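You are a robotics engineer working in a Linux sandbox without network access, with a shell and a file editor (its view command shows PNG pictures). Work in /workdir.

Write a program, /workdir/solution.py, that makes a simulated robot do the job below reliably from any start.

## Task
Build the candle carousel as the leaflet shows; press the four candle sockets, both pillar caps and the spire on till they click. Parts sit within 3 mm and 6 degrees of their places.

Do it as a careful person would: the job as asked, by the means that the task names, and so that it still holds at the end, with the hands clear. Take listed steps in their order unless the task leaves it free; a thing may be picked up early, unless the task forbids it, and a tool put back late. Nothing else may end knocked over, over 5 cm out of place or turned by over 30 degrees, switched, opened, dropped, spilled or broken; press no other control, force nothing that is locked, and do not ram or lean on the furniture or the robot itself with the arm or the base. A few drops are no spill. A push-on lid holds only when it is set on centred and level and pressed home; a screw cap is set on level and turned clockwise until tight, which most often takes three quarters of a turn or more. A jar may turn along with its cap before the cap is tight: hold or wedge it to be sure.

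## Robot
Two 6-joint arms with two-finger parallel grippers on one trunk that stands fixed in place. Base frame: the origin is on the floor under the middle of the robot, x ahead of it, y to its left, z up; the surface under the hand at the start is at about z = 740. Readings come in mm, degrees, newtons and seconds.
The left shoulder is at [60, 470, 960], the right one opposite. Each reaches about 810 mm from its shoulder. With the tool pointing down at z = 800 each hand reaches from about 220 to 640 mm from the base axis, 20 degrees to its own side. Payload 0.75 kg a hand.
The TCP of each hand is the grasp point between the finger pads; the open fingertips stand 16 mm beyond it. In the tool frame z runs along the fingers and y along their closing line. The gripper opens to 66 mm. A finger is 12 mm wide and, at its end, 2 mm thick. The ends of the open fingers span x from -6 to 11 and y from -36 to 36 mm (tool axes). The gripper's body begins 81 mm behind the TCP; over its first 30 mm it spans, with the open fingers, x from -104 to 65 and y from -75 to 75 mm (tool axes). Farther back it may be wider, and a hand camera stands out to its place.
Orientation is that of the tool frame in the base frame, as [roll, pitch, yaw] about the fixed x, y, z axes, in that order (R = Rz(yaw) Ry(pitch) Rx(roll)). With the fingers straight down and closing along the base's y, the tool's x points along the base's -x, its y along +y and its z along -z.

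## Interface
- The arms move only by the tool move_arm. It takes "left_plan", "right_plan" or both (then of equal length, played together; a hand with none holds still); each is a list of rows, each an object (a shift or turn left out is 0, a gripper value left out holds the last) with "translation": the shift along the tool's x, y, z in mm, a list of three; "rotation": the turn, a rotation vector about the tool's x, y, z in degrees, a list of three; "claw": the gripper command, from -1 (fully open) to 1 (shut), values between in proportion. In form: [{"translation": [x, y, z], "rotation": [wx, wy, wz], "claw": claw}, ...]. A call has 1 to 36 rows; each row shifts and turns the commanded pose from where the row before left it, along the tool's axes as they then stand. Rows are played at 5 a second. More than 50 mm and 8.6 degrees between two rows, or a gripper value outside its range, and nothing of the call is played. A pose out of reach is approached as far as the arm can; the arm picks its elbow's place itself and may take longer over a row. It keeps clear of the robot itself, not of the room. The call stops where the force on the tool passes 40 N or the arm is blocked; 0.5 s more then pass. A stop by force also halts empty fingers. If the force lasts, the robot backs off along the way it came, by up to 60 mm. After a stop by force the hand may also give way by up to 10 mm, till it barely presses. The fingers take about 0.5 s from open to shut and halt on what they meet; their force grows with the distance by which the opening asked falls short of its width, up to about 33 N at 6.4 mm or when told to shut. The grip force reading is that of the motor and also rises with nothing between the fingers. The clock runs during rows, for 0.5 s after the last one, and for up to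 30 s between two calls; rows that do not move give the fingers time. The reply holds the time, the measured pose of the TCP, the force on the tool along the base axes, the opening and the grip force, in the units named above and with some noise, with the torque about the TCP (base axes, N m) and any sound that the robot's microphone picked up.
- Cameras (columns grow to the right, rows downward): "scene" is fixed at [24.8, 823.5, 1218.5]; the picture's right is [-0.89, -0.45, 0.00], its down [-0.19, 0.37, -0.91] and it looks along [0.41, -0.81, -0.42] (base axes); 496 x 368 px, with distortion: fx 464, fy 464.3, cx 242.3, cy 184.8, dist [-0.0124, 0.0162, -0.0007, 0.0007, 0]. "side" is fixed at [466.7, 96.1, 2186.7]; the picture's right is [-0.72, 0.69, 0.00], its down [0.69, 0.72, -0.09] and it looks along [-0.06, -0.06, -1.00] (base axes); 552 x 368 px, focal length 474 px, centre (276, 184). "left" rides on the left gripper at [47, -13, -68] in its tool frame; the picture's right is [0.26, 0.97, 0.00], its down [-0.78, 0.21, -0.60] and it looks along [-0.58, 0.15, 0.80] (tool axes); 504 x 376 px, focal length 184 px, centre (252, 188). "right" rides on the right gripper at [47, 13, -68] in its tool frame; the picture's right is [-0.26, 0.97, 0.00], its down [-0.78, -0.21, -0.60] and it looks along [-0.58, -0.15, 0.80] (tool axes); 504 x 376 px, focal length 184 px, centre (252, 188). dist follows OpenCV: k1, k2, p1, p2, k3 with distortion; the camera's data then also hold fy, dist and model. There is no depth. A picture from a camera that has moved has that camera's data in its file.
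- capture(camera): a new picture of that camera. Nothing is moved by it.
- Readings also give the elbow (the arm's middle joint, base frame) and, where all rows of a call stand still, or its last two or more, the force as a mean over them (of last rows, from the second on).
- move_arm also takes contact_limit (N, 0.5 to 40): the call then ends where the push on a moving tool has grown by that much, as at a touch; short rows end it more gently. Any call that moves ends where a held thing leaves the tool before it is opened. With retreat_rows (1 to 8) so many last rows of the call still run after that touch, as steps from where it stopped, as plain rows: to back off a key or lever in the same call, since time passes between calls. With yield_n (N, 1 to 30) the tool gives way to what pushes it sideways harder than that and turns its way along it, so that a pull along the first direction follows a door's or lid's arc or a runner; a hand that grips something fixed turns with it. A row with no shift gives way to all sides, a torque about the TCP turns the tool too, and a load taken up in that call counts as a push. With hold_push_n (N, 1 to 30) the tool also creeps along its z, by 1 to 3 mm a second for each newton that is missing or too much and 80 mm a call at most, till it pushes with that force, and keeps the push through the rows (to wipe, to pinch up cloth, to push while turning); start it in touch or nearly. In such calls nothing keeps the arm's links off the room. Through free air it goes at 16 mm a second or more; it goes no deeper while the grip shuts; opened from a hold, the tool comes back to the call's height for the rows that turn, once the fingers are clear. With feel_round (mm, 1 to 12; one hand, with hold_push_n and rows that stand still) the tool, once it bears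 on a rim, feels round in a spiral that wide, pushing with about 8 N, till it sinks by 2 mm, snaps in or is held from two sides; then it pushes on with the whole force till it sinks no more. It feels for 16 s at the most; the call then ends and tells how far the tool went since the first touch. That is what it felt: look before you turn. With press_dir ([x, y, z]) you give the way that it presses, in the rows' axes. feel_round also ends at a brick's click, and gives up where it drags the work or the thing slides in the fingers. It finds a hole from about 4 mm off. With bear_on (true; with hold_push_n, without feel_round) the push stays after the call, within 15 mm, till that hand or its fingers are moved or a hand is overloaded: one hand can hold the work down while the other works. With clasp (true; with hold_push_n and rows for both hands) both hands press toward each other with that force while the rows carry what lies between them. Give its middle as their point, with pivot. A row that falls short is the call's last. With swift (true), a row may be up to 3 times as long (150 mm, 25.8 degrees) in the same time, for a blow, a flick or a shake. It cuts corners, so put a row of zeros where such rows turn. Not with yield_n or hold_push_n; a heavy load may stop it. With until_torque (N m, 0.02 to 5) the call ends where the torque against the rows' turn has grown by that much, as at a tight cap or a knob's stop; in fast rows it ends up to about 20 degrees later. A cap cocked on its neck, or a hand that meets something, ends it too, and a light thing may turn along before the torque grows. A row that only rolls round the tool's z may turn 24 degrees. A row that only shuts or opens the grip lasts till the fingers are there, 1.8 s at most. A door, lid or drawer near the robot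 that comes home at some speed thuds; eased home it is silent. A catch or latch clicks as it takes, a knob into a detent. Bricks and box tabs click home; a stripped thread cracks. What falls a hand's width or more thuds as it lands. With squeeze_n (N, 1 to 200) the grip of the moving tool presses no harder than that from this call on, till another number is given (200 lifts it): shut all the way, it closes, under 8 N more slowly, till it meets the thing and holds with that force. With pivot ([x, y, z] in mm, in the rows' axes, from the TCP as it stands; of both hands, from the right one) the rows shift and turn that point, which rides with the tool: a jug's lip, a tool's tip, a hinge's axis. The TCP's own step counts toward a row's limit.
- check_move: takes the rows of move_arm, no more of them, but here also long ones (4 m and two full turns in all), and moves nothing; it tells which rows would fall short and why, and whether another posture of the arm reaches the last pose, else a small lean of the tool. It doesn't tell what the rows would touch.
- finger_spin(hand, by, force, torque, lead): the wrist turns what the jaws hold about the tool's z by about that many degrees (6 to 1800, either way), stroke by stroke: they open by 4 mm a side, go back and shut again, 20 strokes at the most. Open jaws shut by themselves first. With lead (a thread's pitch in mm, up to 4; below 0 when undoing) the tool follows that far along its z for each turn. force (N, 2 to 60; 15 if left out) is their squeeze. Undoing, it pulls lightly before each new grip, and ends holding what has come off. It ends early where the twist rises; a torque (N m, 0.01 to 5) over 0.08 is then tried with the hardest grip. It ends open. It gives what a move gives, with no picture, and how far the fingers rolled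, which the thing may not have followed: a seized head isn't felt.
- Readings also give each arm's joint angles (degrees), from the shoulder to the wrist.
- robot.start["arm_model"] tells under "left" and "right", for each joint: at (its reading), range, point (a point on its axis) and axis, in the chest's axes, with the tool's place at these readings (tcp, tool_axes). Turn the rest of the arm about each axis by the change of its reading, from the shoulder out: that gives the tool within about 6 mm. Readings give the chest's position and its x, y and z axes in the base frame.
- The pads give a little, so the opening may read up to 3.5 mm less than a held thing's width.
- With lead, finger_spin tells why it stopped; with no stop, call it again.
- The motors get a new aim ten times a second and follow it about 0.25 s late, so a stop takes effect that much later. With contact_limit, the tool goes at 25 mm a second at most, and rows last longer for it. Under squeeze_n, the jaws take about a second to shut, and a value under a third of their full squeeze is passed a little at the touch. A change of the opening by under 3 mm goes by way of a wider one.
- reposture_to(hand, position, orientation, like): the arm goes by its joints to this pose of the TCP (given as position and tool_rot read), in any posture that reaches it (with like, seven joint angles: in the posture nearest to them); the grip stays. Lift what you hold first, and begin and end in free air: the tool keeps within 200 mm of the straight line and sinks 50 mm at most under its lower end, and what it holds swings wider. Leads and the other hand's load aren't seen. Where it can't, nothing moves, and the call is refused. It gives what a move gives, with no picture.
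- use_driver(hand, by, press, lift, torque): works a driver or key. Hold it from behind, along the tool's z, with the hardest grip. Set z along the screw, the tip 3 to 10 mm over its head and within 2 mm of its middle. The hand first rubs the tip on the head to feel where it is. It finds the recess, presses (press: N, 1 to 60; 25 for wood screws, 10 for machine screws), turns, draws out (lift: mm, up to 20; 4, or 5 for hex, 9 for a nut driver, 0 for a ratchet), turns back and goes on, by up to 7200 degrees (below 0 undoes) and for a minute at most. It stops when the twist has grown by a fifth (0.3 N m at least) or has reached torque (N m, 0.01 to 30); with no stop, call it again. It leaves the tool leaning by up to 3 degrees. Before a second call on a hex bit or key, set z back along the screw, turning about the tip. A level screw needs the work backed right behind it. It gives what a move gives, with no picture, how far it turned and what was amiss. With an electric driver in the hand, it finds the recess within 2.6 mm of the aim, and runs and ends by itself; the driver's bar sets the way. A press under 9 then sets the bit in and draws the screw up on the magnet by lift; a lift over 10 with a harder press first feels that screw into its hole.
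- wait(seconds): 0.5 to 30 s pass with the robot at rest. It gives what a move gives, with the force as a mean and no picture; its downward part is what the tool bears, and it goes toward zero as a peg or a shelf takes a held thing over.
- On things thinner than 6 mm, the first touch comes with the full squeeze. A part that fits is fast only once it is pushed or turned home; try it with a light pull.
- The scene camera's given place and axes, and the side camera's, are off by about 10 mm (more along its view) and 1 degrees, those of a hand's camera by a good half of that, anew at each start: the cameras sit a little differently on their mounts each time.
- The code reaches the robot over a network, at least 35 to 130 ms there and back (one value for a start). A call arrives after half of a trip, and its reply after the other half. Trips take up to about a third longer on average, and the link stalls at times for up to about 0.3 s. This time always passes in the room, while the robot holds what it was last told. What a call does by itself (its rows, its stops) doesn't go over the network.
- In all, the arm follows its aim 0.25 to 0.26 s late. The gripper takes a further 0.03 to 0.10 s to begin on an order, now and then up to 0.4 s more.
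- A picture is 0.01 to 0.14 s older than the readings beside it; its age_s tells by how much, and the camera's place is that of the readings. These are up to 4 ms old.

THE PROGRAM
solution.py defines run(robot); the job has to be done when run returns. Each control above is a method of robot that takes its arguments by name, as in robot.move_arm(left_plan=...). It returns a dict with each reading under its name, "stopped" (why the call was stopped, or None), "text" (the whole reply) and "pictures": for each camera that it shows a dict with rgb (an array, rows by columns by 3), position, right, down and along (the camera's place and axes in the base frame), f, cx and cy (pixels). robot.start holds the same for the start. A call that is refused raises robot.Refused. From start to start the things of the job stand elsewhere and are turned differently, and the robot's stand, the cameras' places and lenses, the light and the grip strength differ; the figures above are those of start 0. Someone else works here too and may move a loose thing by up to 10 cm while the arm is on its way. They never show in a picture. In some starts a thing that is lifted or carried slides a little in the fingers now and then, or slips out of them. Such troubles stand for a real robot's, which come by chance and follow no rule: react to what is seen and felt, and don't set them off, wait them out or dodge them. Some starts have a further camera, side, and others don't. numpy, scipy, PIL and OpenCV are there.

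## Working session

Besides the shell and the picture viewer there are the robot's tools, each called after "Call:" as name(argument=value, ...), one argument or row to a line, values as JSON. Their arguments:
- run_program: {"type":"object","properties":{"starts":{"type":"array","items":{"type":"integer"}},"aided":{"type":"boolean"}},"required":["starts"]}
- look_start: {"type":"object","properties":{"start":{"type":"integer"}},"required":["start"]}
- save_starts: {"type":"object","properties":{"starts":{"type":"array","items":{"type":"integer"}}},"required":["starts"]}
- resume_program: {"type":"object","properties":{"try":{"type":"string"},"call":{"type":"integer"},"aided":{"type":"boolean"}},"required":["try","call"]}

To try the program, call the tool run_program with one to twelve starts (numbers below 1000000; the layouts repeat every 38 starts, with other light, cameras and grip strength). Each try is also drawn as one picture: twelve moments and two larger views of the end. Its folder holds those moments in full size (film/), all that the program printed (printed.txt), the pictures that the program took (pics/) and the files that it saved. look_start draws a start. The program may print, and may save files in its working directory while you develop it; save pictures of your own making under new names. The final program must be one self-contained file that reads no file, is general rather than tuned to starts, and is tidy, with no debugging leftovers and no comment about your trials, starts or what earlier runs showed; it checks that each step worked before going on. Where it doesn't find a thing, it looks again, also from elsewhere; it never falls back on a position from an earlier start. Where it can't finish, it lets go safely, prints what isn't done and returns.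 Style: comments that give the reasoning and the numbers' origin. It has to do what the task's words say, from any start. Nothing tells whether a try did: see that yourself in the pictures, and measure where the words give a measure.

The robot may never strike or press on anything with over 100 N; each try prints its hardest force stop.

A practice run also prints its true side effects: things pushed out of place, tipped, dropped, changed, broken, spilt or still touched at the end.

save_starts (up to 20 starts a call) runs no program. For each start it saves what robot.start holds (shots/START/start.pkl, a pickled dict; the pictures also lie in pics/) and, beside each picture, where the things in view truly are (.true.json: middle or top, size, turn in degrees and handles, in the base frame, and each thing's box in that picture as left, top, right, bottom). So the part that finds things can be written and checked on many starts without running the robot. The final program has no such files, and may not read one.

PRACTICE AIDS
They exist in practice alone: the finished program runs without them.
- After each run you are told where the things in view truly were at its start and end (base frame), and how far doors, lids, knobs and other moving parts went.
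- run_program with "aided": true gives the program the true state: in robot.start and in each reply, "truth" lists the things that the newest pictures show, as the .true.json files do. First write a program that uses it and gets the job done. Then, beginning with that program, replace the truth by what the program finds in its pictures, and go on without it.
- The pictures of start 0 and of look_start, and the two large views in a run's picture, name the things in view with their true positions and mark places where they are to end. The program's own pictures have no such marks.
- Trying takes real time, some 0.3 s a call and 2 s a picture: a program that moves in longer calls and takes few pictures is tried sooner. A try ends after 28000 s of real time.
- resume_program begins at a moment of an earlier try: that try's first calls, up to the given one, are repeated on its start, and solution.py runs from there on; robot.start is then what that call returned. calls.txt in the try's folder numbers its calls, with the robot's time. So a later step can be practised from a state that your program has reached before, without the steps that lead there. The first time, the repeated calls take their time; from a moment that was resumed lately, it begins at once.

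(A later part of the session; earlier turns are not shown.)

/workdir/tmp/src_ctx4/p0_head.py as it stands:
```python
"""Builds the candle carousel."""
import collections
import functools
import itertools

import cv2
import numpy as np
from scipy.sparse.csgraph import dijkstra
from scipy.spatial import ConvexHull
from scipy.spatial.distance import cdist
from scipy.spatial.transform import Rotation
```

```bash
cd /workdir && cat src/p9_job*
```

```text
# ---------------------------------------------------------------------------
# The job.
# ---------------------------------------------------------------------------
HAND_OVER_COST = 4.0  # what a further take and put counts against an awkward direct move
PATIENCE = 7          # so many setbacks in a row, with no part built in between, end the job

Move = collections.namedtuple("Move", "cost arm part hand seat")


def costs_of(ways):
    return np.array([cost for cost, _ in ways])


def ghost_carousel(pose):
    """The carousel's tall parts as they will stand on a base at this pose."""
    return ([Thing(BASE, pose), Thing(TURNTABLE, pose @ lift(17.0)), Thing(BAR, pose @ lift(135.0))]
            + [Thing(PILLAR, pose @ shift(hole - 13 * UP)) for hole in PILLAR_HOLES]
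            + [Thing(CANDLE, pose @ shift(hole + 3 * UP)) for hole in SOCKET_HOLES])


class Builder(Handler):
    def __init__(self, robot):
        super().__init__(robot)
        self.missing = []  # parts that are being looked for
        self.prepared = False

    def costs_to_take(self, arm, part, things=None):
        """Per grasp of a part, what it costs this arm to take it so from among the things."""
        costs, hands = zip(*grasps(part))
        return costs + costs_of(self.ways_to_take(arm, part, hands, things))

    def least_cost_to_take(self, part, things=None):
        return min(self.costs_to_take(arm, part, things).min() for arm in self.arms)

    def cheapest_move(self, parts, seats, ghosts=()):
        """The easiest way to bring one of some like parts to one of the seats."""
        moves, hands = [Move(np.inf, None, None, None, None)], np.array([hand for _, hand in grasps(parts[0])])
        for arm in self.arms:
            takes = np.array([self.costs_to_take(arm, part) for part in parts])
            usable = takes.min(0) < np.inf
            for seat in seats if usable.any() else ():
                puts = self.ways(arm, parts[0].shape, seat.poses(), hands[usable], seat.rises(), [*self.things, *ghosts])
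                totals = takes[:, usable] + costs_of(puts)
                index, grasp = np.unravel_index(totals.argmin(), totals.shape)
                moves.append(Move(totals.min(), arm, parts[index], hands[usable][grasp], seat))
        return min(moves, key=lambda move: move.cost)

    def table_spots(self, shape, costs, ghosts=(), count=8):
        """Seats on free table top, where a map of costs over GRID is lowest."""
        room = cv2.distanceTransform((~taken_by([*self.things, *ghosts]) & (self.depth > 0)).astype(np.uint8),
                                     cv2.DIST_L2, 5) * CELL
        half, seats = int(shape.radius / CELL) + 2, []
        for yaw in np.arange(0, 180, 45) * DEG if shape is BAR else [None]:
            gaps = cv2.erode(room, footprint(carry(turn(2, yaw or 0), shape.skin), -half * CELL, (2 * half + 1,) * 2))
            totals = np.where(gaps > 22, costs + (45 / gaps.clip(1, 70)) ** 2, np.inf)
            for _ in range(count if yaw is None else count // 2):
                spot = GRID.reshape(-1, 3)[totals.argmin()]
                if totals.min() < np.inf:
                    seats.append(Seat([], spot, 0, yaw))
                totals[norm(GRID - spot) < 50] = np.inf
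        return seats

    def reaches(self):
        """Per arm, a map over GRID of the distance from its shoulder."""
        return np.array([norm((GRID - shoulder(arm.side))[..., :2]) for arm in self.arms])

    def set_aside(self, part, ghosts):
        """Moves a loose part to an easy spot among the others, clear of the carousel's ghosts."""
        costs = ((self.reaches().min(0) - 430) / 110) ** 2 + norm(GRID - origin(part.pose)) / 300
        costs += part.shape.height / 60 * (200 / norm(GRID - ghosts[0].middle)) ** 2
        costs[abs(GRID[..., 1]) > 480] = np.inf  # other people's things lie out there
        spots = self.table_spots(part.shape, costs, ghosts)
        move = self.cheapest_move([part], spots, ghosts)
        if move.arm is None:
            raise Trouble(f"the {part.shape.name} cannot be moved out of the way")
        TRACE("ASIDE", part.shape.name, move.arm.side, "cost", move.cost, origin(part.pose), move.seat.mouth)
        self.carry_out(move)

    def uncover(self, part):
        """Sets aside one of the other parts that keep both hands from this one."""
        left = list(self.things)
        for other in sorted(left, key=lambda other: norm(other.middle - part.middle))[1:]:
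            if other.shape in HANDLING and other.shape is not TURNTABLE and not other.built:
                left.remove(other)
                if self.least_cost_to_take(part, left) < np.inf:
                    nearer = min(map(shoulder, SIDES), key=lambda place: norm(place - part.middle))
                    lane = [Thing(BASE, on_table(shift(spot))) for spot in np.linspace(nearer, part.middle, 8)]
                    return self.set_aside(other, ghost_carousel(self.base.pose) + lane)
        raise Trouble(f"a {part.shape.name} is out of reach")

    def choose_station(self):
        """Where to build: near both shoulders, on the table, past the racks and past few parts."""
        start = origin(self.base.pose)
        spots = GRID[::2, ::2][(self.depth[::2, ::2] > 115) & (abs(GRID[::2, ::2, 1]) < 150)]
        spots = np.r_[[start], spots[spots[:, 0] < start[0]]]
        farther = np.maximum(*(norm((spots - shoulder(side))[:, :2]) for side in SIDES))
        lengths = norm(spots - start)
        costs = ((farther - 570).clip(0) / 30) ** 2 + lengths / 200 + (lengths > 0)
        swept = {}
        for thing in self.things:
            if thing is not self.base and not thing.support:
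                rim = (thing.skin - start)[:, :2]
                along = (unit(spots - start)[:, :2] @ rim.T).clip(0, lengths[:, None])
                gaps = norm(rim - along[..., None] * unit(spots - start)[:, None, :2]).min(1) - BASE.radius
                swept[thing] = gaps < min(20, gaps[0] - 4)
                costs += np.where(swept[thing], np.inf if thing.shape in STOCK else 1.5, 0)
        best = costs.argmin()
        return spots[best], [thing for thing in swept if swept[thing][best]]

    def prepare(self):
        """Draws the base to where both hands reach all of it, after moving parts out of the way.

        In the way is also a part that the growing carousel would keep the hands from.
        """
        station, parts = self.choose_station()
        TRACE("STATION", origin(self.base.pose), station, yaw_of(self.base.pose) / DEG)
        ghosts = ghost_carousel(standing(station, yaw_of(self.base.pose)))
        for part in self.things:
            if part.shape in LOOSE_PARTS and part.shape is not BUSH and part not in parts:
                if self.least_cost_to_take(part, self.things + ghosts) > self.least_cost_to_take(part) + HAND_OVER_COST:
                    parts.append(part)
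        ghosts += [Thing(BASE, shift(spot)) for spot in np.linspace(origin(self.base.pose), station, 5)]
        for part in sorted(parts, key=lambda part: -part.shape.height):
            self.set_aside(part, ghosts)
        if norm(station - origin(self.base.pose)) > 15:
            self.draw_base(station)

    def draw_base(self, station):
        """Slides the base over the table with the shut fingers in its middle hole."""
        def plan(arm):
            hands = np.concatenate([hand_attitude(np.arange(0, 360, 10) * DEG, tilt) for tilt in TILTS])
            start = Space(arm.side, 0, [thing for thing in self.things if thing is not self.base])
            later = Space(arm.side, 0, [thing for thing in self.things if carrier_of(thing) is not self.base])
            way = station - origin(self.base.pose)
            return start.best(shift(carry(self.base.pose, 20 * UP)) @ hands @ shift(-tips), 3 * hands[:, 2, 2], (0, 25),
                              judge=lambda pose: sum(later.best(shift([k * way]) @ pose)[0] for k in (0.3, 0.6, 1)))

        tips = np.array([5.0, 0.0, 14.0])
        arm = min(self.arms, key=lambda arm: plan(arm)[0])
        pose = plan(arm)[1]
        if pose is None:
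            return  # it is then built where it stands
        self.rest(self.other(arm))
        self.inspect(arm, self.base, pose)
        arm.set_opening(0)
        self.travel(arm, shift(carry(self.base.pose, 27 * UP) - carry(pose, tips)) @ pose, 12)
        if not self.measure(self.base, [self.picture(arm)], 6):
            raise Lost(self.base)
        arm.grip, hole = shift(tips), carry(self.base.pose, BASE.height * UP)
        arm.settle(tips, hole + 5 * UP, 2)
        if self.lower(arm, hole, 6) < 3:
            raise Lost(self.base)
        # The fingers have 5 mm of play in the hole. The load bends the arm, so each short leg
        # is aimed ahead by what the joints lacked on the legs before, up to 4 N m a joint.
        start, way, lead = arm.pose, (station - origin(self.base.pose)) * [1, 1, 0], np.zeros(6)
        ends = shift(np.linspace(0 * way, way + 7 * unit(way), int(norm(way) / 25) + 4)) @ start
        for before, after in zip(ends, ends[1:]):
            path = arm.line_to(after, 5, before)
            arm.follow(path + lead)
            lead = np.clip(lead + 0.8 * (path[-1] - arm.q), -4000 / STIFFNESS, 4000 / STIFFNESS)
            TRACE("  leg", origin(arm.pose - after), lead / DEG, arm.force)
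        self.relocate(self.base, shift((origin(arm.pose - start) - 5 * unit(way)) * [1, 1, 0]) @ self.base.pose)
        arm.relax()
        self.rise(arm, 30)
        self.inspect(arm, self.base, arm.pose)
        TRACE("DRAWN", origin(self.base.pose), yaw_of(self.base.pose) / DEG)

    def occupants(self, seat):
        return [part for part in self.things if seat == part.seat]

    def shared_spots(self, shape):
        """Free spots on the table, as far as may be within the reach of both arms."""
        return self.table_spots(shape, ((self.reaches().max(0) - 500).clip(0) / 100) ** 2)

    def easy_spots(self, shape, arm, count):
        """Free spots on the table at which an arm can hold its hand in most ways."""
        costs = ((self.reaches()[self.arms.index(arm)] - 430) / 60) ** 2
        return self.table_spots(shape, np.where(abs(GRID[..., 1]) < 480, costs, np.inf), count=count)

    def waysides(self, part):
        """Seats in which a part can stay while it changes hands or grasps."""
        shape, seats = part.shape, []
        if shape is CANDLE:
            seats = [Seat([socket], SOCKET.height * UP, HANDLING[shape].depth) for socket in self.built(SOCKET)]
        elif shape in (SOCKET, PILLAR):
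            seats = [Seat([self.base], hole, HANDLING[shape].depth) for hole in PILLAR_HOLES]
        elif shape in LOOSE_PARTS:
            seats = self.shared_spots(shape)
        for arm in self.arms if has_fallen(part) else ():
            height = origin(part.pose)[2] - part.skin[:, 2].min()
            for spot in self.easy_spots(shape, arm, 2):
                seats += [spot] * (shape is not TURNTABLE)
                # It may also be laid down anew, turned so that the hand can come at it from its top.
                for yaw in bearing(shoulder(arm.side) - spot.mouth) + np.array([-70, 0, 70]) * DEG:
                    foot = spot.mouth + height * UP - shape.middle[2] * heading(yaw)
                    seats.append(Seat([], foot, 0, yaw, lean(part.pose)))
        return [seat for seat in seats if not self.occupants(seat)]

    def first_leg(self, parts, seat, direct):
        """The first of two moves that bring a part to a seat, if they are easier than the direct one."""
        shape, limit, chosen = parts[0].shape, direct.cost, direct
        for wayside in self.waysides(parts[0]):
            if norm(wayside.mouth - seat.mouth) > 10:
                onward = self.cheapest_move([Thing(shape, wayside.poses()[0])], [seat]).cost
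                if has_fallen(parts[0]):  # standing it up or turning it is a gain even if more moves must follow
                    onward = min(onward, 60 if wayside.tip else 15)
                if HAND_OVER_COST + onward < limit:
                    move = self.cheapest_move(parts, [wayside])
                    if HAND_OVER_COST + onward + move.cost < limit:
                        limit, chosen = HAND_OVER_COST + onward + move.cost, move
        return chosen

    def turn_table(self, turntable, angle):
        """Turns the turntable by its spindle, as far toward an angle as one stroke goes; false if none does."""
        steps, strokes = max(round(abs(angle) / (10 * DEG)), 1), []
        for arm in self.arms:
            space = Space(arm.side, HANDLING[TURNTABLE].width + FINGER_ROOM,
                          [thing for thing in self.things if thing is not turntable])
            for _, hand in grasps(turntable):
                poses = (like_poses(turntable) @ hand)[::1 if angle > 0 else -1]
                costs = np.array([space.best(pose[None], rise=(0, 30))[0] for pose in poses] * 2)
                strokes += [(costs[i:i + n + 1].max() + 0.4 * (steps - n), arm, poses[i], n)
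                            for i in range(len(poses)) for n in range(1, min(steps, 12) + 1)]
        cost, arm, pose, steps = min(strokes, key=lambda stroke: stroke[0])
        TRACE("TURN", angle / DEG, cost, arm.side, steps)
        if cost == np.inf:
            return False
        self.rest(self.other(arm))
        hand = inverse(turntable.pose) @ pose
        view = self.inspect(arm, turntable, pose)
        self.grab(arm, turntable, turntable.pose @ hand, view)
        shares = (1 - np.cos(np.linspace(0, np.pi, 3 * steps + 3)[1:])) / 2
        turns = turntable.pose @ turn(2, np.sign(angle) * steps * 10 * DEG * shares) @ inverse(turntable.pose)
        arm.follow(backward(arm.side, turns @ arm.pose))
        self.relocate(turntable, turns[-1] @ turntable.pose)
        self.let_go(arm, TURNTABLE)
        return True

    def advance(self, shape, seats):
        """Makes one move toward filling one of the seats."""
        parts = [thing for thing in self.things if thing.shape is shape and not thing.built]
        # The seat farthest from the parts' own arm comes first, while the near ones are still free.
        side = min(SIDES, key=lambda side: sum(norm(part.middle - shoulder(side)) for part in parts))
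        seats = sorted(seats, key=lambda seat: -norm(seat.mouth - shoulder(side)))
        choice = ([seat for seat in seats if self.occupants(seat)][:1] or seats) if shape is TREE else seats[:1]
        parts = self.occupants(choice[0]) or [part for part in parts if has_fallen(part)][:1] or parts
        move = self.cheapest_move(parts, choice)
        if move.arm is None and min(map(self.least_cost_to_take, parts)) == np.inf:
            self.uncover(parts[0])
            return
        if shape is TREE and move.cost > 5:
            turntable = seats[0].hosts[0]
            angle = wrap(bearing(shoulder(side) - turntable.middle) - bearing(choice[-1].mouth - turntable.middle))
            if abs(angle) > 25 * DEG and self.turn_table(turntable, angle):
                return
        if move.cost > HAND_OVER_COST + 2:
            move = self.first_leg(parts, choice[-1], move)
        if move.arm is None:
            raise Trouble(f"no hand can bring a {shape.name} to its place")
        final = any(move.seat is seat for seat in choice)
        clicks = final and HANDLING[shape].clicks
        TRACE("MOVE", shape.name, move.arm.side, "cost", move.cost, "tilt", round(180 - lean(move.hand) / DEG), origin(move.part.pose), move.seat.mouth, "final" if final else "relay")
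        if not (self.carry_out(move, clicks) and final):
            return
        right = self.sits_right(move.arm, move.part)
        for _ in range(2):
            if clicks and not move.arm.clicked:
                self.press_again(move.arm, move.part)
                right = self.sits_right(move.arm, move.part)
        TRACE("PLACED", shape.name, origin(move.part.pose) - move.seat.home, lean(move.part.pose) / DEG, right, TRUTH(move.part))
        move.part.built = right or clicks and move.arm.clicked
        if not move.part.built:
            raise Lost(move.part)

    def carry_out(self, move, clicks=False):
        """Takes a part and puts it in its seat. False if it had to be stood on the table instead."""
        arm = move.arm
        self.take(arm, move.part, move.hand)
        for attempt in range(PATIENCE):
            seat = move.seat
            # A part that has swung far round in the fingers is better taken anew.
            if attempt > 2 or attempt and self.way_to_put(arm, seat)[0] > move.cost + 2 * HAND_OVER_COST:
                seat = self.parking_spot(arm) or seat
            try:
                self.put(arm, seat, clicks)
                return seat is move.seat
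            except Trouble as trouble:
                if not arm.held:
                    raise
                self.check_grip(arm)
                self.recover(trouble)
        raise GiveUp(f"the {move.part.shape.name} cannot be put down")

    def parking_spot(self, arm):
        """A spot on the table where the held part can stand, or None; the turntable would topple."""
        shape = arm.held.shape
        spots = [] if shape is TURNTABLE else self.easy_spots(shape, arm, 4) + self.shared_spots(shape)
        costs = [self.way_to_put(arm, spot)[0] for spot in spots]
        return spots[np.argmin(costs)] if min(costs, default=np.inf) < np.inf else None

    def built(self, shape):
        return [thing for thing in self.things if thing.shape is shape and thing.built]

    def leaflet(self):
        """The leaflet's steps 2 to 11, as a shape and the hosts and mouths of its places."""
        base = [self.base]
        yield SOCKET, [(base, hole) for hole in SOCKET_HOLES]
        yield BUSH, [(base, BASE.height * UP)]
        yield TURNTABLE, [(self.built(BUSH), BUSH.height * UP)]
        yield TREE, [(self.built(TURNTABLE), hole) for hole in TREE_HOLES]
        yield PILLAR, [(base, hole) for hole in PILLAR_HOLES]
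        yield CANDLE, [([socket], SOCKET.height * UP) for socket in self.built(SOCKET)]
        yield BAR, [(self.built(PILLAR), PILLAR.height * UP)]
        yield CAP, [([pillar], PILLAR.height * UP) for pillar in self.built(PILLAR)]
        yield FAN, [(self.built(TURNTABLE), TURNTABLE.height * UP)]
        # The spire goes on the spindle too, but the fan's hub shows the spindle's place better.
        yield SPIRE, [(self.built(FAN), HANDLING[FAN].depth * UP)]

    def open_step(self):
        """The shape and the unfilled seats of the first step that is not done, or None."""
        for shape, places in self.leaflet():
            seats = [Seat(hosts, mouth, HANDLING[shape].depth) for hosts, mouth in places]
            if shape is BAR:
                seats[0].entry = Seat(self.built(TURNTABLE), TURNTABLE.height * UP, 30, seats[0].yaw)
            seats = [seat for seat in seats if not any(part.built for part in self.occupants(seat))]
            if seats:
                return shape, seats
        return None

    def still_there(self, thing, views):
        """False where the views ought to show a thing, and do not."""
        near = best_views(thing, views, self.things)
        if sum(len(view.outline(thing, self.things, 3.5)[1]) for view in near) < 25:
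            return True
        return self.measure(thing, near, 5)

    def find_anew(self, shape, views):
        """The likeliest loose part of a shape, standing or fallen, on the table or on a carrier, or None."""
        carriers = taken_by([thing for thing in self.things if thing.shape in (BASE, *STOCK)])
        found = []
        for level, allowed in ((0.0, IN_REACH & (self.depth > 0)), (BASE.height, carriers)):
            for attitudes in [standing_attitudes(shape), *fallen_attitudes(shape)]:
                found += find(shape, lift(level) @ attitudes, views, self.things, allowed, 3)
        for score, thing in sorted(found, key=lambda pair: -pair[0]):
            TRACE("FOUND", shape.name, origin(thing.pose), lean(thing.pose) / DEG, score)
            if self.measure(thing, best_views(thing, views, self.things), 4):
                return thing
        return None

    def reconcile(self, views):
        """Brings the places of the things in line with some new views."""
        for carrier in [thing for thing in self.things if thing.shape in (BASE, *STOCK)]:
            if not self.still_there(carrier, views):
                found = find(carrier.shape, standing_attitudes(carrier.shape), views,
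                             [thing for thing in self.things if carrier_of(thing) is not carrier],
                             norm(GRID - origin(carrier.pose)) < 180, 2)
                for _, seen in found[:1]:
                    yaw = yaw_of(carrier.pose) + wrap(yaw_of(seen.pose) - yaw_of(carrier.pose), np.pi)
                    if carrier is self.base and norm(origin(seen.pose - carrier.pose)) > 20:
                        self.prepared = bool(self.built(BUSH))  # with its hole free, it can be drawn back
                    self.relocate(carrier, standing(origin(seen.pose), yaw))
                    self.measure_carrier(carrier, best_views(carrier, views, self.things))
        for part in list(self.things):
            loose = part.shape in HANDLING and not part.built and all(arm.held is not part for arm in self.arms)
            if loose and not self.still_there(part, views):
                self.things.remove(part)
                self.missing.append(part)
        for part in list(self.missing):
            near = best_views(part, views, self.things)
            found = part if part.support and near and self.measure(part, near, 8) else self.find_anew(part.shape, views)
            if found:
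                self.missing.remove(part)
                self.things.append(found)

    def withdraw(self):
        """Lifts both hands off whatever they are at, and sends the empty ones to their rest."""
        for arm in self.arms:
            if not arm.held and 3 < arm.opening < 25:
                arm.set_opening(arm.opening + FINGER_ROOM, 4)
            if self.space(arm, alone=True).clearance(arm.q[None])[0] < 12:
                arm.anchor()
                self.rise(arm, 25)
        for arm in sorted(self.arms, key=lambda arm: -arm.opening):  # one that only watched goes first
            if not arm.held:
                self.rest(arm)

    def recover(self, trouble):
        """Takes the hands back after a step went wrong, and looks for what is lost."""
        TRACE("TROUBLE", trouble)
        if isinstance(trouble, Lost) and trouble.thing not in self.things + self.missing:
            self.missing.append(trouble.thing)
        for _ in range(3):
            with contextlib.suppress(Trouble):
                self.withdraw()
                break
        if isinstance(trouble, Lost):
            views = []
            # First where it was, then farther and farther around: a round part may roll.
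            for offset in np.r_[np.zeros((2, 3)), ring(200, 0, 4)]:
                views += self.look_around((self.missing + [trouble.thing])[0].middle + offset)
                self.reconcile(views)
                if not self.missing:
                    return
            raise GiveUp("not to be found: " + ", ".join(part.shape.name for part in self.missing))

    def build(self):
        """Works through the leaflet till it is done or one step has failed too often."""
        setbacks = collections.Counter()
        while not self.things or self.open_step():
            done = sum(thing.built for thing in self.things)
            try:
                if not self.things:
                    self.get_bearings()
                if not self.prepared:
                    self.prepare()
                    self.prepared = True
                setbacks[done] += 0.5  # moves that build nothing must not go on for ever either
                if setbacks[done] > PATIENCE:
                    raise GiveUp("a step keeps going wrong")
                self.advance(*self.open_step())
            except Trouble as trouble:
                setbacks[done] += 1 if self.things else 3
                if setbacks[done] > PATIENCE:
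                    raise GiveUp(str(trouble)) from trouble
                self.recover(trouble)

    def clear_hands(self):
        """Sets down whatever a hand still holds and takes both hands away."""
        for arm in self.arms:
            with contextlib.suppress(Trouble):
                if arm.held:
                    self.put(arm, self.parking_spot(arm) or self.easy_spots(arm.held.shape, arm, 1)[0])
            with contextlib.suppress(Trouble):
                if arm.held:  # with no free spot in reach, it is set on whatever is below
                    self.lower(arm, np.r_[carry(arm.pose, origin(arm.grip))[:2], TABLE], 0)
                    self.let_go(arm, arm.held.shape)
        with contextlib.suppress(Trouble):
            self.withdraw()


def run(robot):
    builder = Builder(robot)
    try:
        builder.build()
    except (GiveUp, robot.Refused) as reason:
        counts = collections.Counter(LOOSE_PARTS) + collections.Counter(s for stock in STOCK.values() for s, _ in stock)
        left = counts - collections.Counter(thing.shape for thing in builder.things if thing.built)
        print(f"Not finished ({reason}). Still to be fitted:",
              ", ".join(f"{left[shape]} x {shape.name}" for shape in HANDLING if left[shape]))
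    builder.clear_hands()
```

```bash
cd /workdir && cat src/p4_vision.py && cat dev/ed.py && cat dev/sum.sh && cat dev/mk.sh && cat tmp/g2.py && ls dev tmp | head -100
```

```text
# ---------------------------------------------------------------------------
# Vision. Only the hand cameras are used. A thing is found by scoring guesses of
# its pose, and measured by fitting its edges to those of the pictures.
# ---------------------------------------------------------------------------
GAMMA = 2.4  # the lens blurs light, not pixel values, so edges are measured in light


def camera_mount(side, errors):
    """A hand camera's pose in the tool's frame: as specified, then off by errors[6:]."""
    s = SIDES[side]
    axes = [[0.25608 * s, -0.77573, -0.57678], [0.96666, 0.20552 * s, 0.15276 * s], [0, -0.59667, 0.80249]]
    return nudged(shift([47.6, -12.65 * s, -67.85]) @ spin(Rotation.from_matrix(axes).as_rotvec()), errors[6:])


def camera_pose(side, reading, errors):
    return forward(side, reading + errors[:6]) @ camera_mount(side, errors)


def packed(image):
    """An image of values from -1 to 1 in half the memory, as sample() takes it."""
    return (image * 32767).astype(np.int16)


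def sample(image, pixels):
    """An integer image's values, as shares of their range, at any pixels; zero outside of it."""
    flat = pixels.reshape(-1, 2).astype(np.float32)
    padded = np.resize(flat, (len(flat) // 1024 + 1, 1024, 2))
    values = cv2.remap(image, padded, None, cv2.INTER_LINEAR) / np.float32(np.iinfo(image.dtype).max)
    return values.reshape((-1,) + image.shape[2:])[:len(flat)].reshape(pixels.shape[:-1] + image.shape[2:])


def hidden(eye, points, solids, grow=0.0):
    """Which points lie in or behind one of the solids, each grown by so many mm."""
    if len(solids) == 0:
        return np.zeros(len(points), bool)
    start = (solids[..., :3] @ eye + solids[..., 3] - grow).T.astype(np.float32)
    rate = (np.swapaxes(solids[..., :3], 0, 1) @ (points - eye).T).astype(np.float32) + 1e-9
    crossing = -start[..., None] / rate
    enter = np.where(rate < 0, crossing, 0).max(0, initial=0)
    leave = np.where(rate > 0, crossing, 1).min(0, initial=1)
    return (enter < leave).any(0)


def in_the_way(things, eye, middle, size):
    """The solids of those things that may hide something of a ball from an eye."""
    solids = [np.zeros((0, PLANES, 4))]
    for thing in things:
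        along = np.clip((thing.middle - eye) @ (middle - eye) / norm(middle - eye) ** 2, 0, 1)
        if norm(eye + along * (middle - eye) - thing.middle) < thing.shape.size + size:
            solids.append(thing.solids)
    return np.concatenate(solids)


def ramp(value, zero, one):
    return np.clip((value - zero) / (one - zero), 0, 1)


class View:
    """One picture of a hand camera, with where both arms stood for it."""

    def __init__(self, arm, picture, arms):
        self.arm, self.reading = arm, arm.reading.copy()
        self.hands = [(other, other.reading.copy(), round(other.opening)) for other in arms]
        self.rgb = np.ascontiguousarray(picture["rgb"], np.uint8)
        self.focal = picture["f"]
        self.centre = np.array([picture["cx"], picture["cy"]]) - 0.5
        self.light = packed(cv2.GaussianBlur(((self.rgb + np.float32(10)) / 265) ** GAMMA, (0, 0), 0.6))
        self.recalibrate()

    def recalibrate(self):
        self.pose = camera_pose(self.arm.side, self.reading, self.arm.errors)
        solids = []
        for arm, reading, opening in self.hands:
            pieces = hand_shape(arm.side, opening)[0] @ inverse(forward(arm.side, reading + arm.errors[:6]))
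            solids.append(pieces[:2] if arm is self.arm else pieces)
        self.fingers = np.concatenate(solids)
        vars(self).pop("coverage", None)

    def project(self, points):
        local = (points - origin(self.pose)) @ self.pose[:3, :3]
        return local[..., :2] / np.maximum(local[..., 2:], 1e-3) * self.focal + self.centre

    def shows(self, points, margin=1.5):
        """Which points are in the picture and not behind a hand."""
        inside = (abs(self.project(points) - self.centre) < self.centre - 5).all(-1)
        inside[inside] = ~hidden(origin(self.pose), points[inside], self.fingers, margin)
        return inside

    def coverage(self):
        """Which cells of the table's grid this view shows."""
        coarse = GRID[::2, ::2] + 15 * UP
        shown = self.shows(coarse.reshape(-1, 3), 3).reshape(coarse.shape[:2])
        return shown.repeat(2, 0).repeat(2, 1)[:GRID.shape[0], :GRID.shape[1]]

    def grain(self):
        """Per pixel the doubled angle of the colour gradient, as a vector of length 0 to 1."""
        logs = cv2.GaussianBlur(np.log(self.rgb + np.float32(25)), (0, 0), 1.0)
        dx, dy = (cv2.Sobel(logs, -1, *order, scale=1 / 8) for order in ((1, 0), (0, 1)))
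        xx, yy, xy = (dx * dx).mean(2), (dy * dy).mean(2), (dx * dy).mean(2)
        strongest = cv2.dilate(xx + yy, np.ones((3, 3)))
        return packed(np.dstack([xx - yy, 2 * xy]) / (0.5 * (xx + yy + strongest) + 0.015 ** 2)[..., None])

    def colours(self):
        """Per material, how well each pixel's colour fits, with the table top as the white."""
        table = box_corners(np.arange(300, 900, 15), np.arange(-600, 601, 15), [TABLE])
        smooth = cv2.GaussianBlur(self.rgb, (0, 0), 0.7)
        seen = np.log(np.r_[255 * sample(smooth, self.project(table[self.shows(table)])), np.full((20, 3), 180)] + 4)
        whiteness = seen.mean(1) - 3 * np.ptp(seen, axis=1)
        white = np.median(seen[whiteness >= np.percentile(whiteness, 60)], axis=0)
        red, green, blue = (np.log(plane + np.float32(4)) - float(w) for plane, w in zip(cv2.split(smooth), white))
        redness, yellowness, lightness = red - green, green - blue, (red + green) / 2
        warm = ramp(redness, 0.04, 0.12) * ramp(redness, 0.75, 0.55)
        neutral = ramp(np.hypot(redness, yellowness), 0.25, 0.12)
        # The bush is as white as the table; only the shade in its bore and on its wall tells.
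        shade = cv2.dilate(cv2.morphologyEx(lightness, cv2.MORPH_BLACKHAT, np.ones((21, 21))) * neutral,
                           np.ones((5, 5)))
        fits = {
            "red": ramp(redness - yellowness.clip(0), 0.35, 0.65),
            "green": ramp(redness, -0.12, -0.3) * ramp(yellowness, 0, 0.1),
            "brass": ramp(yellowness - 0.5 * redness, 0.3, 0.55) * ramp(redness, -0.05, 0.05),
            "wood": warm * ramp(yellowness, 0.12, 0.25) * ramp(yellowness, 0.9, 0.65) * ramp(lightness, -1.1, -0.65),
            "dark": warm * ramp(yellowness, 0.7, 0.5) * ramp(lightness, -0.35, -0.6),
            "white": neutral * ramp(shade, 0.05, 0.3),
            "table": neutral * ramp(lightness, -0.5, -0.25),
        }
        return {name: (255 * share).astype(np.uint8) for name, share in fits.items()}

    def colour_of(self, names):
        return np.maximum.reduce([self.colours[name] for name in names])

    def outline(self, thing, others=(), pixels=2.5):
        """The edge samples of a thing that this view shows, about so many pixels apart.

        Returns short strokes along the edges in the thing's frame, their weights and
        whether a twist moves them.
        """
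        eye, shape = origin(self.pose), thing.shape
        spacing = pixels * max(norm(thing.middle - eye) / self.focal, shape.size / 80)
        rows = shape.edges(carry(inverse(thing.pose), eye), spacing)
        rows = rows[self.shows(carry(thing.pose, rows[:, :3]))]
        points = carry(thing.pose, rows[:, :3])
        blockers = in_the_way([other for other in others if other is not thing], eye, thing.middle, shape.size)
        # Solids have no bores; the last 3 mm of a ray are spared for edges just inside one.
        rows = rows[~(hidden(eye, points + 3 * unit(eye - points), thing.solids, -0.15)
                      | hidden(eye, points, blockers, 0.3))]
        strokes = np.array([rows[:, :3], rows[:, :3] + 0.1 * rows[:, 3:6]])
        places, normals = self.trace(thing.pose, strokes)
        inward = self.project(carry(thing.pose, rows[:, :3] + 0.1 * rows[:, 6:9])) - places
        strokes[1] -= 0.2 * rows[:, 3:6] * ((normals * inward).sum(1) > 0)[:, None]
        return strokes, rows[:, 9], rows[:, 10] > 0

    def trace(self, pose, strokes):
        """Where strokes fall in the picture, and their normals, which point off the material."""
        places, ahead = (self.project(carry(pose, points)) for points in strokes)
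        return places, unit((ahead - places)[..., ::-1] * [1, -1])

    def nearest_edges(self, places, normals, reach):
        """Along each normal, the offset (pixels) and the clarity (0 to 1) of the likeliest edge."""
        offsets = np.arange(-reach - 1, reach + 1.01, 0.5)
        line = places[:, None] + offsets[:, None] * normals[:, None]
        aside = 0.8 * normals[:, None, ::-1] * [1, -1]
        values = sum(sample(self.light, np.clip(line + k * aside, 0, 2 * self.centre)) for k in (-1, 0, 1))
        slope = norm(values[:, 2:] - values[:, :-2])
        before, here, after = slope[:, :-2], slope[:, 1:-1], slope[:, 2:]
        contrast = here / norm(values[:, 2:-2]) / GAMMA
        clarity = contrast ** 2 / (contrast ** 2 + 0.045 ** 2) * ((here > before) & (here >= after))
        merit = clarity * np.sqrt(here / (here.max(1, keepdims=True) + 1e-6)) * np.exp(-(offsets[2:-2] / reach) ** 2)
        best = np.arange(len(places)), merit.argmax(1)
        between = (after - before)[best] / np.maximum(2 * (2 * here - before - after)[best], 1e-6)
        return offsets[2:-2][best[1]] + 0.5 * np.clip(between, -1, 1), clarity[best]


def scorer(thing, views, others=()):
    """A function that rates poses near the thing's present one, from about 0 up to 1.

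    An edge sample counts where the picture has an edge of its direction with the thing's
    colour on the inner side. The added count keeps a few lucky samples from rating high.
    """
    prepared = [(view, view.colour_of(thing.shape.colours), *view.outline(thing, others, 3.5)) for view in views]
    total = 8 + sum(weights.sum() for _, _, _, weights, _ in prepared)

    def rate(poses, twists):
        score = np.zeros(len(poses))
        for view, colour, strokes, weights, twisting in prepared:
            for chosen, frames in ((twisting, poses @ turn(2, twists)), (~twisting, poses)):
                if chosen.any():
                    places, normals = view.trace(frames, strokes[:, chosen])
                    grain, x, y = sample(view.grain, places), normals[..., 0], normals[..., 1]
                    agreement = grain[..., 0] * (x * x - y * y) + grain[..., 1] * 2 * x * y
                    score += agreement * (0.3 + 0.7 * sample(colour, places - 1.8 * normals)) @ weights[chosen]
        return score / total
    return rate


def search(thing, views, others, spread, twist=0.0, pivot=0 * UP, count=500):
    """Moves a thing to its best rated pose and returns the rating.

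    It may go by spread (three shifts, three turns about pivot) and twist about its own axis.
    """
    rate, start = scorer(thing, views, others), thing.pose @ shift(pivot)
    spread = np.r_[spread, twist]
    random = np.random.default_rng(0)
    guesses = np.r_[np.zeros((1, 7)), random.uniform(-1, 1, (count, 7))]
    for scatter in (0.2, 0.1, 0.05, 0.025, 0):
        steps = guesses * spread
        poses = nudged(start, steps[:, :6]) @ shift(-pivot)
        scores = rate(poses, steps[:, 6])
        order = np.argsort(0.01 * norm(guesses[:, :6] * (spread[:6] > 0)) ** 2 - scores)
        guesses = np.repeat(guesses[order[:6]], 25, 0)
        guesses[1:] += random.normal(0, scatter, guesses[1:].shape)
    thing.pose = poses[order[0]] @ turn(2, steps[order[0], 6])
    return scores[order[0]]


def fit(doubts, views, others=(), reaches=(3, 2, 1.5), view_doubt=(0.4, 0.12), whole=False):
    """Fits things to the edges of the views.

    doubts maps a thing to (expected pose, pivot, six standard deviations about that pivot).
    What stands in a thing goes along with it; with whole, its edges count as the thing's own.
    The first view is the reference. Each other one may be off by view_doubt (mm, degrees),
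    and keeps its corrected pose.
    Returns how much of each thing was confirmed (0 to 1), and the fit's information matrix.
    """
    things = list(doubts)
    groups = [[thing] + riders(thing, [other for other in others if other not in doubts]) for thing in things]
    counted = [(i, member) for i, group in enumerate(groups) for member in (group if whole else group[:1])]
    expected = [pose @ shift(pivot) for pose, pivot, _ in doubts.values()] + [view.pose for view in views]
    deviations = np.concatenate([np.maximum(d, 1e-5) for _, _, d in doubts.values()]
                                + [np.full(6, 1e-5)]
                                + [np.repeat([view_doubt[0], view_doubt[1] * DEG], 3)] * (len(views) - 1))
    for reach in reaches:
        matches = []
        for (i, thing), (k, view) in itertools.product(counted, enumerate(views, len(things))):
            strokes, weights, _ = view.outline(thing, others, 4 if whole else 2.5)
            if len(weights):
                places, normals = view.trace(thing.pose, strokes)
                offsets, clarity = view.nearest_edges(places, normals, reach)
                edges = places + offsets[:, None] * normals
                matches.append((i, k, thing, view, strokes[0], normals, edges, weights, clarity))
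        for _ in range(4):
            frames = [thing.pose @ shift(doubts[thing][1]) for thing in things] + [view.pose for view in views]
            matrix = np.diag(deviations ** -2.0)
            pull = matrix @ np.concatenate([step_between(a, b) for a, b in zip(frames, expected)])
            confirmed, shown = np.zeros(len(things)), np.full(len(things), 4.0)
            for i, k, thing, view, local, normals, edges, weights, clarity in matches:
                points = carry(thing.pose, local)
                places = view.project(points)
                misses = ((edges - places) * normals).sum(1)
                slopes = ((view.project(points + 0.01 * np.eye(3)[:, None]) - places) * normals).sum(2).T / 0.01
                rows = np.zeros((len(points), len(frames), 6))
                for index, sign in ((i, 1), (k, -1)):
                    rows[:, index] = sign * np.c_[slopes, np.cross(points - origin(frames[index]), slopes)]
                rows = rows.reshape(len(points), -1)
                trust = weights * clarity / (1 + (misses / (0.45 * reach)) ** 2) ** 2 / 0.6 ** 2
                matrix += rows.T @ (rows * trust[:, None])
                pull += rows.T @ (trust * misses)
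                confirmed[i] += weights @ ((abs(misses) < 0.9) * ramp(clarity, 0.1, 0.4))
                shown[i] += weights.sum()
            steps = np.linalg.solve(matrix, pull).reshape(-1, 6)
            for group, frame, step in zip(groups, frames, steps):
                change = nudged(frame, step) @ inverse(frame)
                for member in group:
                    member.pose = change @ member.pose
            for view, step in zip(views, steps[len(things):]):
                view.pose = nudged(view.pose, step)
    return confirmed / shown, matrix

def sub(f,a,b):
    f=[g for g in __import__('glob').glob('/workdir/src/*.py')+__import__('glob').glob('/workdir/dev/*.py') if f in g.split('/')[-1]][0]
    s=open(f).read(); assert s.count(a)==1,(f,a,s.count(a)); open(f,'w').write(s.replace(a,b))
def between(f,a,b,new):
    f=[g for g in __import__('glob').glob('/workdir/src/*.py') if f in g.split('/')[-1]][0]
    s=open(f).read(); assert s.count(a)==1,(f,a,s.count(a)); i=s.index(a); j=s.index(b,i+len(a)) if b else len(s); open(f,'w').write(s[:i]+new+s[j:])
#!/bin/bash
# short summary of a run's trace
awk '/^MOVE|^ASIDE/{s=$0; sub(/ \[.*/,"",s); sub(/MOVE /,"",s); sub(/candle socket/,"socket",s); sub(/cost /,"",s); sub(/tilt /,"t",s); printf "\n%s", s; next} /lowered/{printf " L%.0f", $2; next} /^  press/{printf "p"; next} /^  stir /{printf " s"; next} /gauge/{printf "."; next} /HEARD/{printf " %s", $2; next} /^  #/{n=$1; next} /^TROUBLE|^FOUND|^TURN|^STATION|^DRAWN|^STOPPED|^REFUSED|GiveUp|Error/{printf "\n  !%s %s", n, substr($0,1,130); next} /^PLACED/{s=$0; sub(/^[^[]*/,"",s); sub(/truth \[[^]]*\]/,"",s); sub(/ True /,"",s); gsub(/\.0[],]/,"",s); printf " %s %s", n, s}' /workdir/runs/$1/trace.txt; echo
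#!/bin/bash
# dev/mk.sh [RUN CALL]: dev build; with RUN CALL the checkpoint is embedded for resume_program
cd /workdir; cat src/p0_head.py dev/trace.py $(LC_ALL=C ls src/p*.py | grep -v p0_) dev/tail.py > solution.py
if [ -n "$1" ]; then echo "_AT = $2; _STATE = '$(cat runs/$1/state_$2.txt)'" >> solution.py; fi
python -m py_compile solution.py
import sys; sys.path.insert(0,'/workdir/tmp')
from g1 import *
import lab, g1
g1.DEPTH[TREE]=6
LOG=[]; lab.TRACE=lambda *a: LOG.append(a)
class H(Handler):
    def __init__(s,e):
        s.things,held=scene(e); s.base=s.things[0]; s.arms=[FA(x,e['errors'][x]) for x in SIDES]; s.A={a.side:a for a in s.arms}
        for t in s.things: t.built=bool(t.seat)
        for t in s.things:
            if t.shape in STOCK:
                for o in s.things:
                    if not o.support and any(o.shape is sh and norm(origin(o.pose-t.pose@sl))<12 for sh,sl in STOCK[t.shape]): o.support=t
        for a in s.arms:
            a.reading=e['reading'][a.side]
            if e['grip'][a.side]: a.held=s.things[e['grip'][a.side][0]]; a.grip=e['grip'][a.side][1]; a.held.pose=a.pose@a.grip
    def picture(s,arm): return vw([e for e in s.pair if e['h']==arm.side][0],s.A)
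    def watch(s,*a): pass
run=sys.argv[1]; L=load(run); n=0; last=None; out=''
for l in open(f'/workdir/runs/{run}/trace.txt'):
    B=re.findall(r'\[([-\d. ]+)\]',l)
    if l.startswith('MOVE'):
        print(out); name=re.match(r'MOVE (.*) (left|right)',l); side=name.group(2); name=name.group(1); mouth=np.array(B[-1].split(),float); src=np.array(B[0].split(),float); out=name[-6:]; last=1
    if l.startswith('  #'): n=int(l.split()[0][1:])
    if l.startswith('  shut') and last:
        for k in (n-1,n):
            h=H(L[k]); part=min([t for t in h.things if t.shape.name==name],key=lambda t:norm(origin(t.pose)-src)); v=vw(L[k],h.A); LOG.clear()
            if k<n:
                if part.support: ok=h.measure_carrier(carrier_of(part),[v]); out+=' carrier %.2f'%LOG[-1][-1]
            else: ok=h.measure(part,[v],9); out+=' grab %s %.2f %.2f |'%('' if ok else 'FAIL',LOG[-1][2],LOG[-1][4])
    if l.startswith('PLACED'):
        h=H(L[n]); h.pair=L[n-1:n+1]; part=min([t for t in h.things if t.shape.name==name],key=lambda t:norm((origin(t.pose)-mouth)[:2])); LOG.clear()
        if part.seat:
            part.built=False
            try: ok=h.sits_right(h.A[side],part)
            except Lost: ok='LOST'
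            out+=' sits %s c%.2f %s off %s lean %.1f'%(ok,LOG[0][-1],LOG[-1][2].round() if ok!='LOST' else '',(origin(part.pose)-part.seat.home).round(1),lean(part.pose)/DEG)
print(out)
dev:
dry.py
dryall.sh
e1.py
e2.py
e3.py
e4.py
ed.py
lab.py
mk.sh
show.py
sum.sh
synth.py
tail.py
trace.py
x0.py

tmp:
a.png
an.py
an2.py
an3.py
b.png
b1.png
b1.py
b2.png
bl.py
cal.py
cal0.pkl
cal2.py
cal3.py
caps.pkl
caps.py
crop.py
d1.txt
d2.py
d2.txt
dd.py
dry.txt
e.py
e2.py
f1.py
f2.py
feas.py
fit0.py
fit1.py
g1.py
g2.py
g3.py
g_0.txt
g_12.txt
g_20.txt
g_3.txt
g_5.txt
g_7.txt
hand.py
inv_013_start3.pkl
inv_013_start7.pkl
inv_016_start78.pkl
inv_016_start81.pkl
inv_016_start96.pkl
inv_syn_0.pkl
inv_syn_1.pkl
inv_syn_10.pkl
inv_syn_11.pkl
inv_syn_12.pkl
inv_syn_13.pkl
inv_syn_14.pkl
inv_syn_15.pkl
inv_syn_16.pkl
inv_syn_17.pkl
inv_syn_18.pkl
inv_syn_19.pkl
inv_syn_2.pkl
inv_syn_20.pkl
inv_syn_21.pkl
inv_syn_22.pkl
inv_syn_23.pkl
inv_syn_24.pkl
inv_syn_25.pkl
inv_syn_26.pkl
inv_syn_27.pkl
inv_syn_28.pkl
inv_syn_29.pkl
inv_syn_3.pkl
inv_syn_30.pkl
inv_syn_31.pkl
inv_syn_32.pkl
inv_syn_33.pkl
inv_syn_34.pkl
inv_syn_35.pkl
inv_syn_36.pkl
inv_syn_37.pkl
inv_syn_4.pkl
inv_syn_5.pkl
inv_syn_6.pkl
inv_syn_7.pkl
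inv_syn_8.pkl
inv_syn_9.pkl
lag.py
```

```bash
cd /workdir && cat src/p6_planning.py | head -80; cat src/p0_head.py; grep -n "JOINT_LOW\|JOINT_HIGH" src/*
```

```text
# ---------------------------------------------------------------------------
# Planning: how far a posture keeps from everything, which postures suit a job,
# and by which way the arm gets there.
# ---------------------------------------------------------------------------
# Roughly how many mm some part of the hand travels for a radian of each joint.
JOINT_LEVERS = np.array([600, 550, 400, 150, 220, 110])
# The spindle in its rack is the tallest thing on the table.
ABOVE_EVERYTHING = TABLE + 200
# Within this the robot's guard against meeting its own body cuts moves short.
TRUNK = solid(box_corners((-200, 160), (-340, 340), (0, 1400)))


def forearm_points(frames):
    elbow, wrist = origin(frames[2]), origin(frames[3])
    return np.stack([wrist + share * (elbow - wrist) for share in np.linspace(0.1, 1, 8)], -2)


def strain(q):
    """A cost for postures near a joint's limit or with the wrist rolled far round."""
    room = np.minimum(q - JOINT_LOW, JOINT_HIGH - q)
    cost = (np.array([12, 12, 24, 12, 15, 12]) * DEG / (room.clip(0) + 6 * DEG)) ** 2
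    return np.where(room.min(-1) > 0, cost.sum(-1) + 0.25 * q[..., 3] ** 2 + 0.3 * q[..., 5] ** 2, np.inf)


class Space:
    """The room as one arm has to respect it, for one opening and one load.

    rival is the other arm, load is (shape, its pose in the tool).
    The very ends of the fingers are left out: they are meant to come close to what is below.
    """

    def __init__(self, side, opening, things, rival=None, load=None, floor=TABLE):
        self.side, self.floor = side, floor
        self.solids, self.probes = hand_shape(side, round(opening), 8)[0], hand_shape(side, round(opening), 2)[1]
        if load:
            self.solids = np.r_[self.solids, load[0].bulk @ inverse(load[1])]
            self.probes = np.r_[self.probes, carry(load[1], load[0].skin[::3])]
        self.points = np.concatenate([np.zeros((0, 3))] + [thing.skin for thing in things])
        self.broad = np.concatenate([[TRUNK, solid(box_corners((0, 2000), (-2000, 2000), (0, floor)))]]
                                    + [thing.shape.broad @ inverse(thing.pose) for thing in things])
        if rival:
            frames = joint_frames(rival.side, rival.q)
            solids, points = hand_shape(rival.side, round(rival.opening))
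            # The other arm counts as 12 mm bigger all round, as both arms are off a little.
            cube = box_corners(*[(-1, 1)] * 3)
            self.points = np.r_[self.points, carry(frames[-1], points + 12 * unit(points - [0, 0, -100])),
                                (forearm_points(frames)[:, None] + 35 * cube).reshape(-1, 3)]
            self.broad = np.r_[self.broad, (solids - [0, 0, 0, 12]) @ inverse(frames[-1])]

    def clearance(self, q, far=45):
        """The least distance (mm, up to far) from anything, for each of a list of postures."""
        frames = joint_frames(self.side, q)
        low, high = self.probes.min(0) - far, self.probes.max(0) + far
        gaps = []
        for tool, forearm in zip(frames[-1], forearm_points(frames)):
            local = (self.points - origin(tool)) @ tool[:3, :3]
            local = local[((local > low) & (local < high)).all(1)]
            tall = self.points[self.points[:, 2] > forearm[:, 2].min() - far - 35]
            gaps.append(min(distance_to(self.solids, local).min(initial=far),
                            distance_to(self.broad, carry(tool, self.probes)).min(),
                            cdist(tall, forearm).min(initial=far + 35) - 35))
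        return np.array(gaps)

    def best(self, poses, costs=0.0, rise=(0,), least=3, comfortable=10, judge=lambda pose: 0):
        """(cost, pose) of the best tool pose that can also be lifted by each height in rise.

        Poses are looked into in the order of their cheap costs, till none can win any more.
        """
        q = backward(self.side, lift(np.array(rise, float))[:, None] @ poses)
        costs = costs + strain(q).max(0)
        winner = np.inf, None
        for i in np.argsort(costs):
            if costs[i] >= winner[0]:
                break
            gap = self.clearance(q[:, i]).min()
            if gap > least:
                total = costs[i] + max((comfortable / gap) ** 3 - 0.6, 0)
                total += judge(poses[i]) if total < winner[0] else 0
                winner = min(winner, (total, poses[i]), key=lambda pair: pair[0])
"""Builds the candle carousel."""
import collections
import contextlib
import functools
import itertools
import re

import cv2
import numpy as np
from scipy.sparse.csgraph import dijkstra
from scipy.spatial import ConvexHull
from scipy.spatial.distance import cdist
from scipy.spatial.transform import Rotation

src/p1_geometry.py:120:JOINT_LOW = np.array([-75, -50, 28, -160, 13, -165]) * DEG
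src/p1_geometry.py:121:JOINT_HIGH = np.array([75, 69.5, 160, 160, 121, 165]) * DEG
src/p1_geometry.py:167:    return np.minimum(q - JOINT_LOW, JOINT_HIGH - q).min(-1)
src/p6_planning.py:21:    room = np.minimum(q - JOINT_LOW, JOINT_HIGH - q)
```

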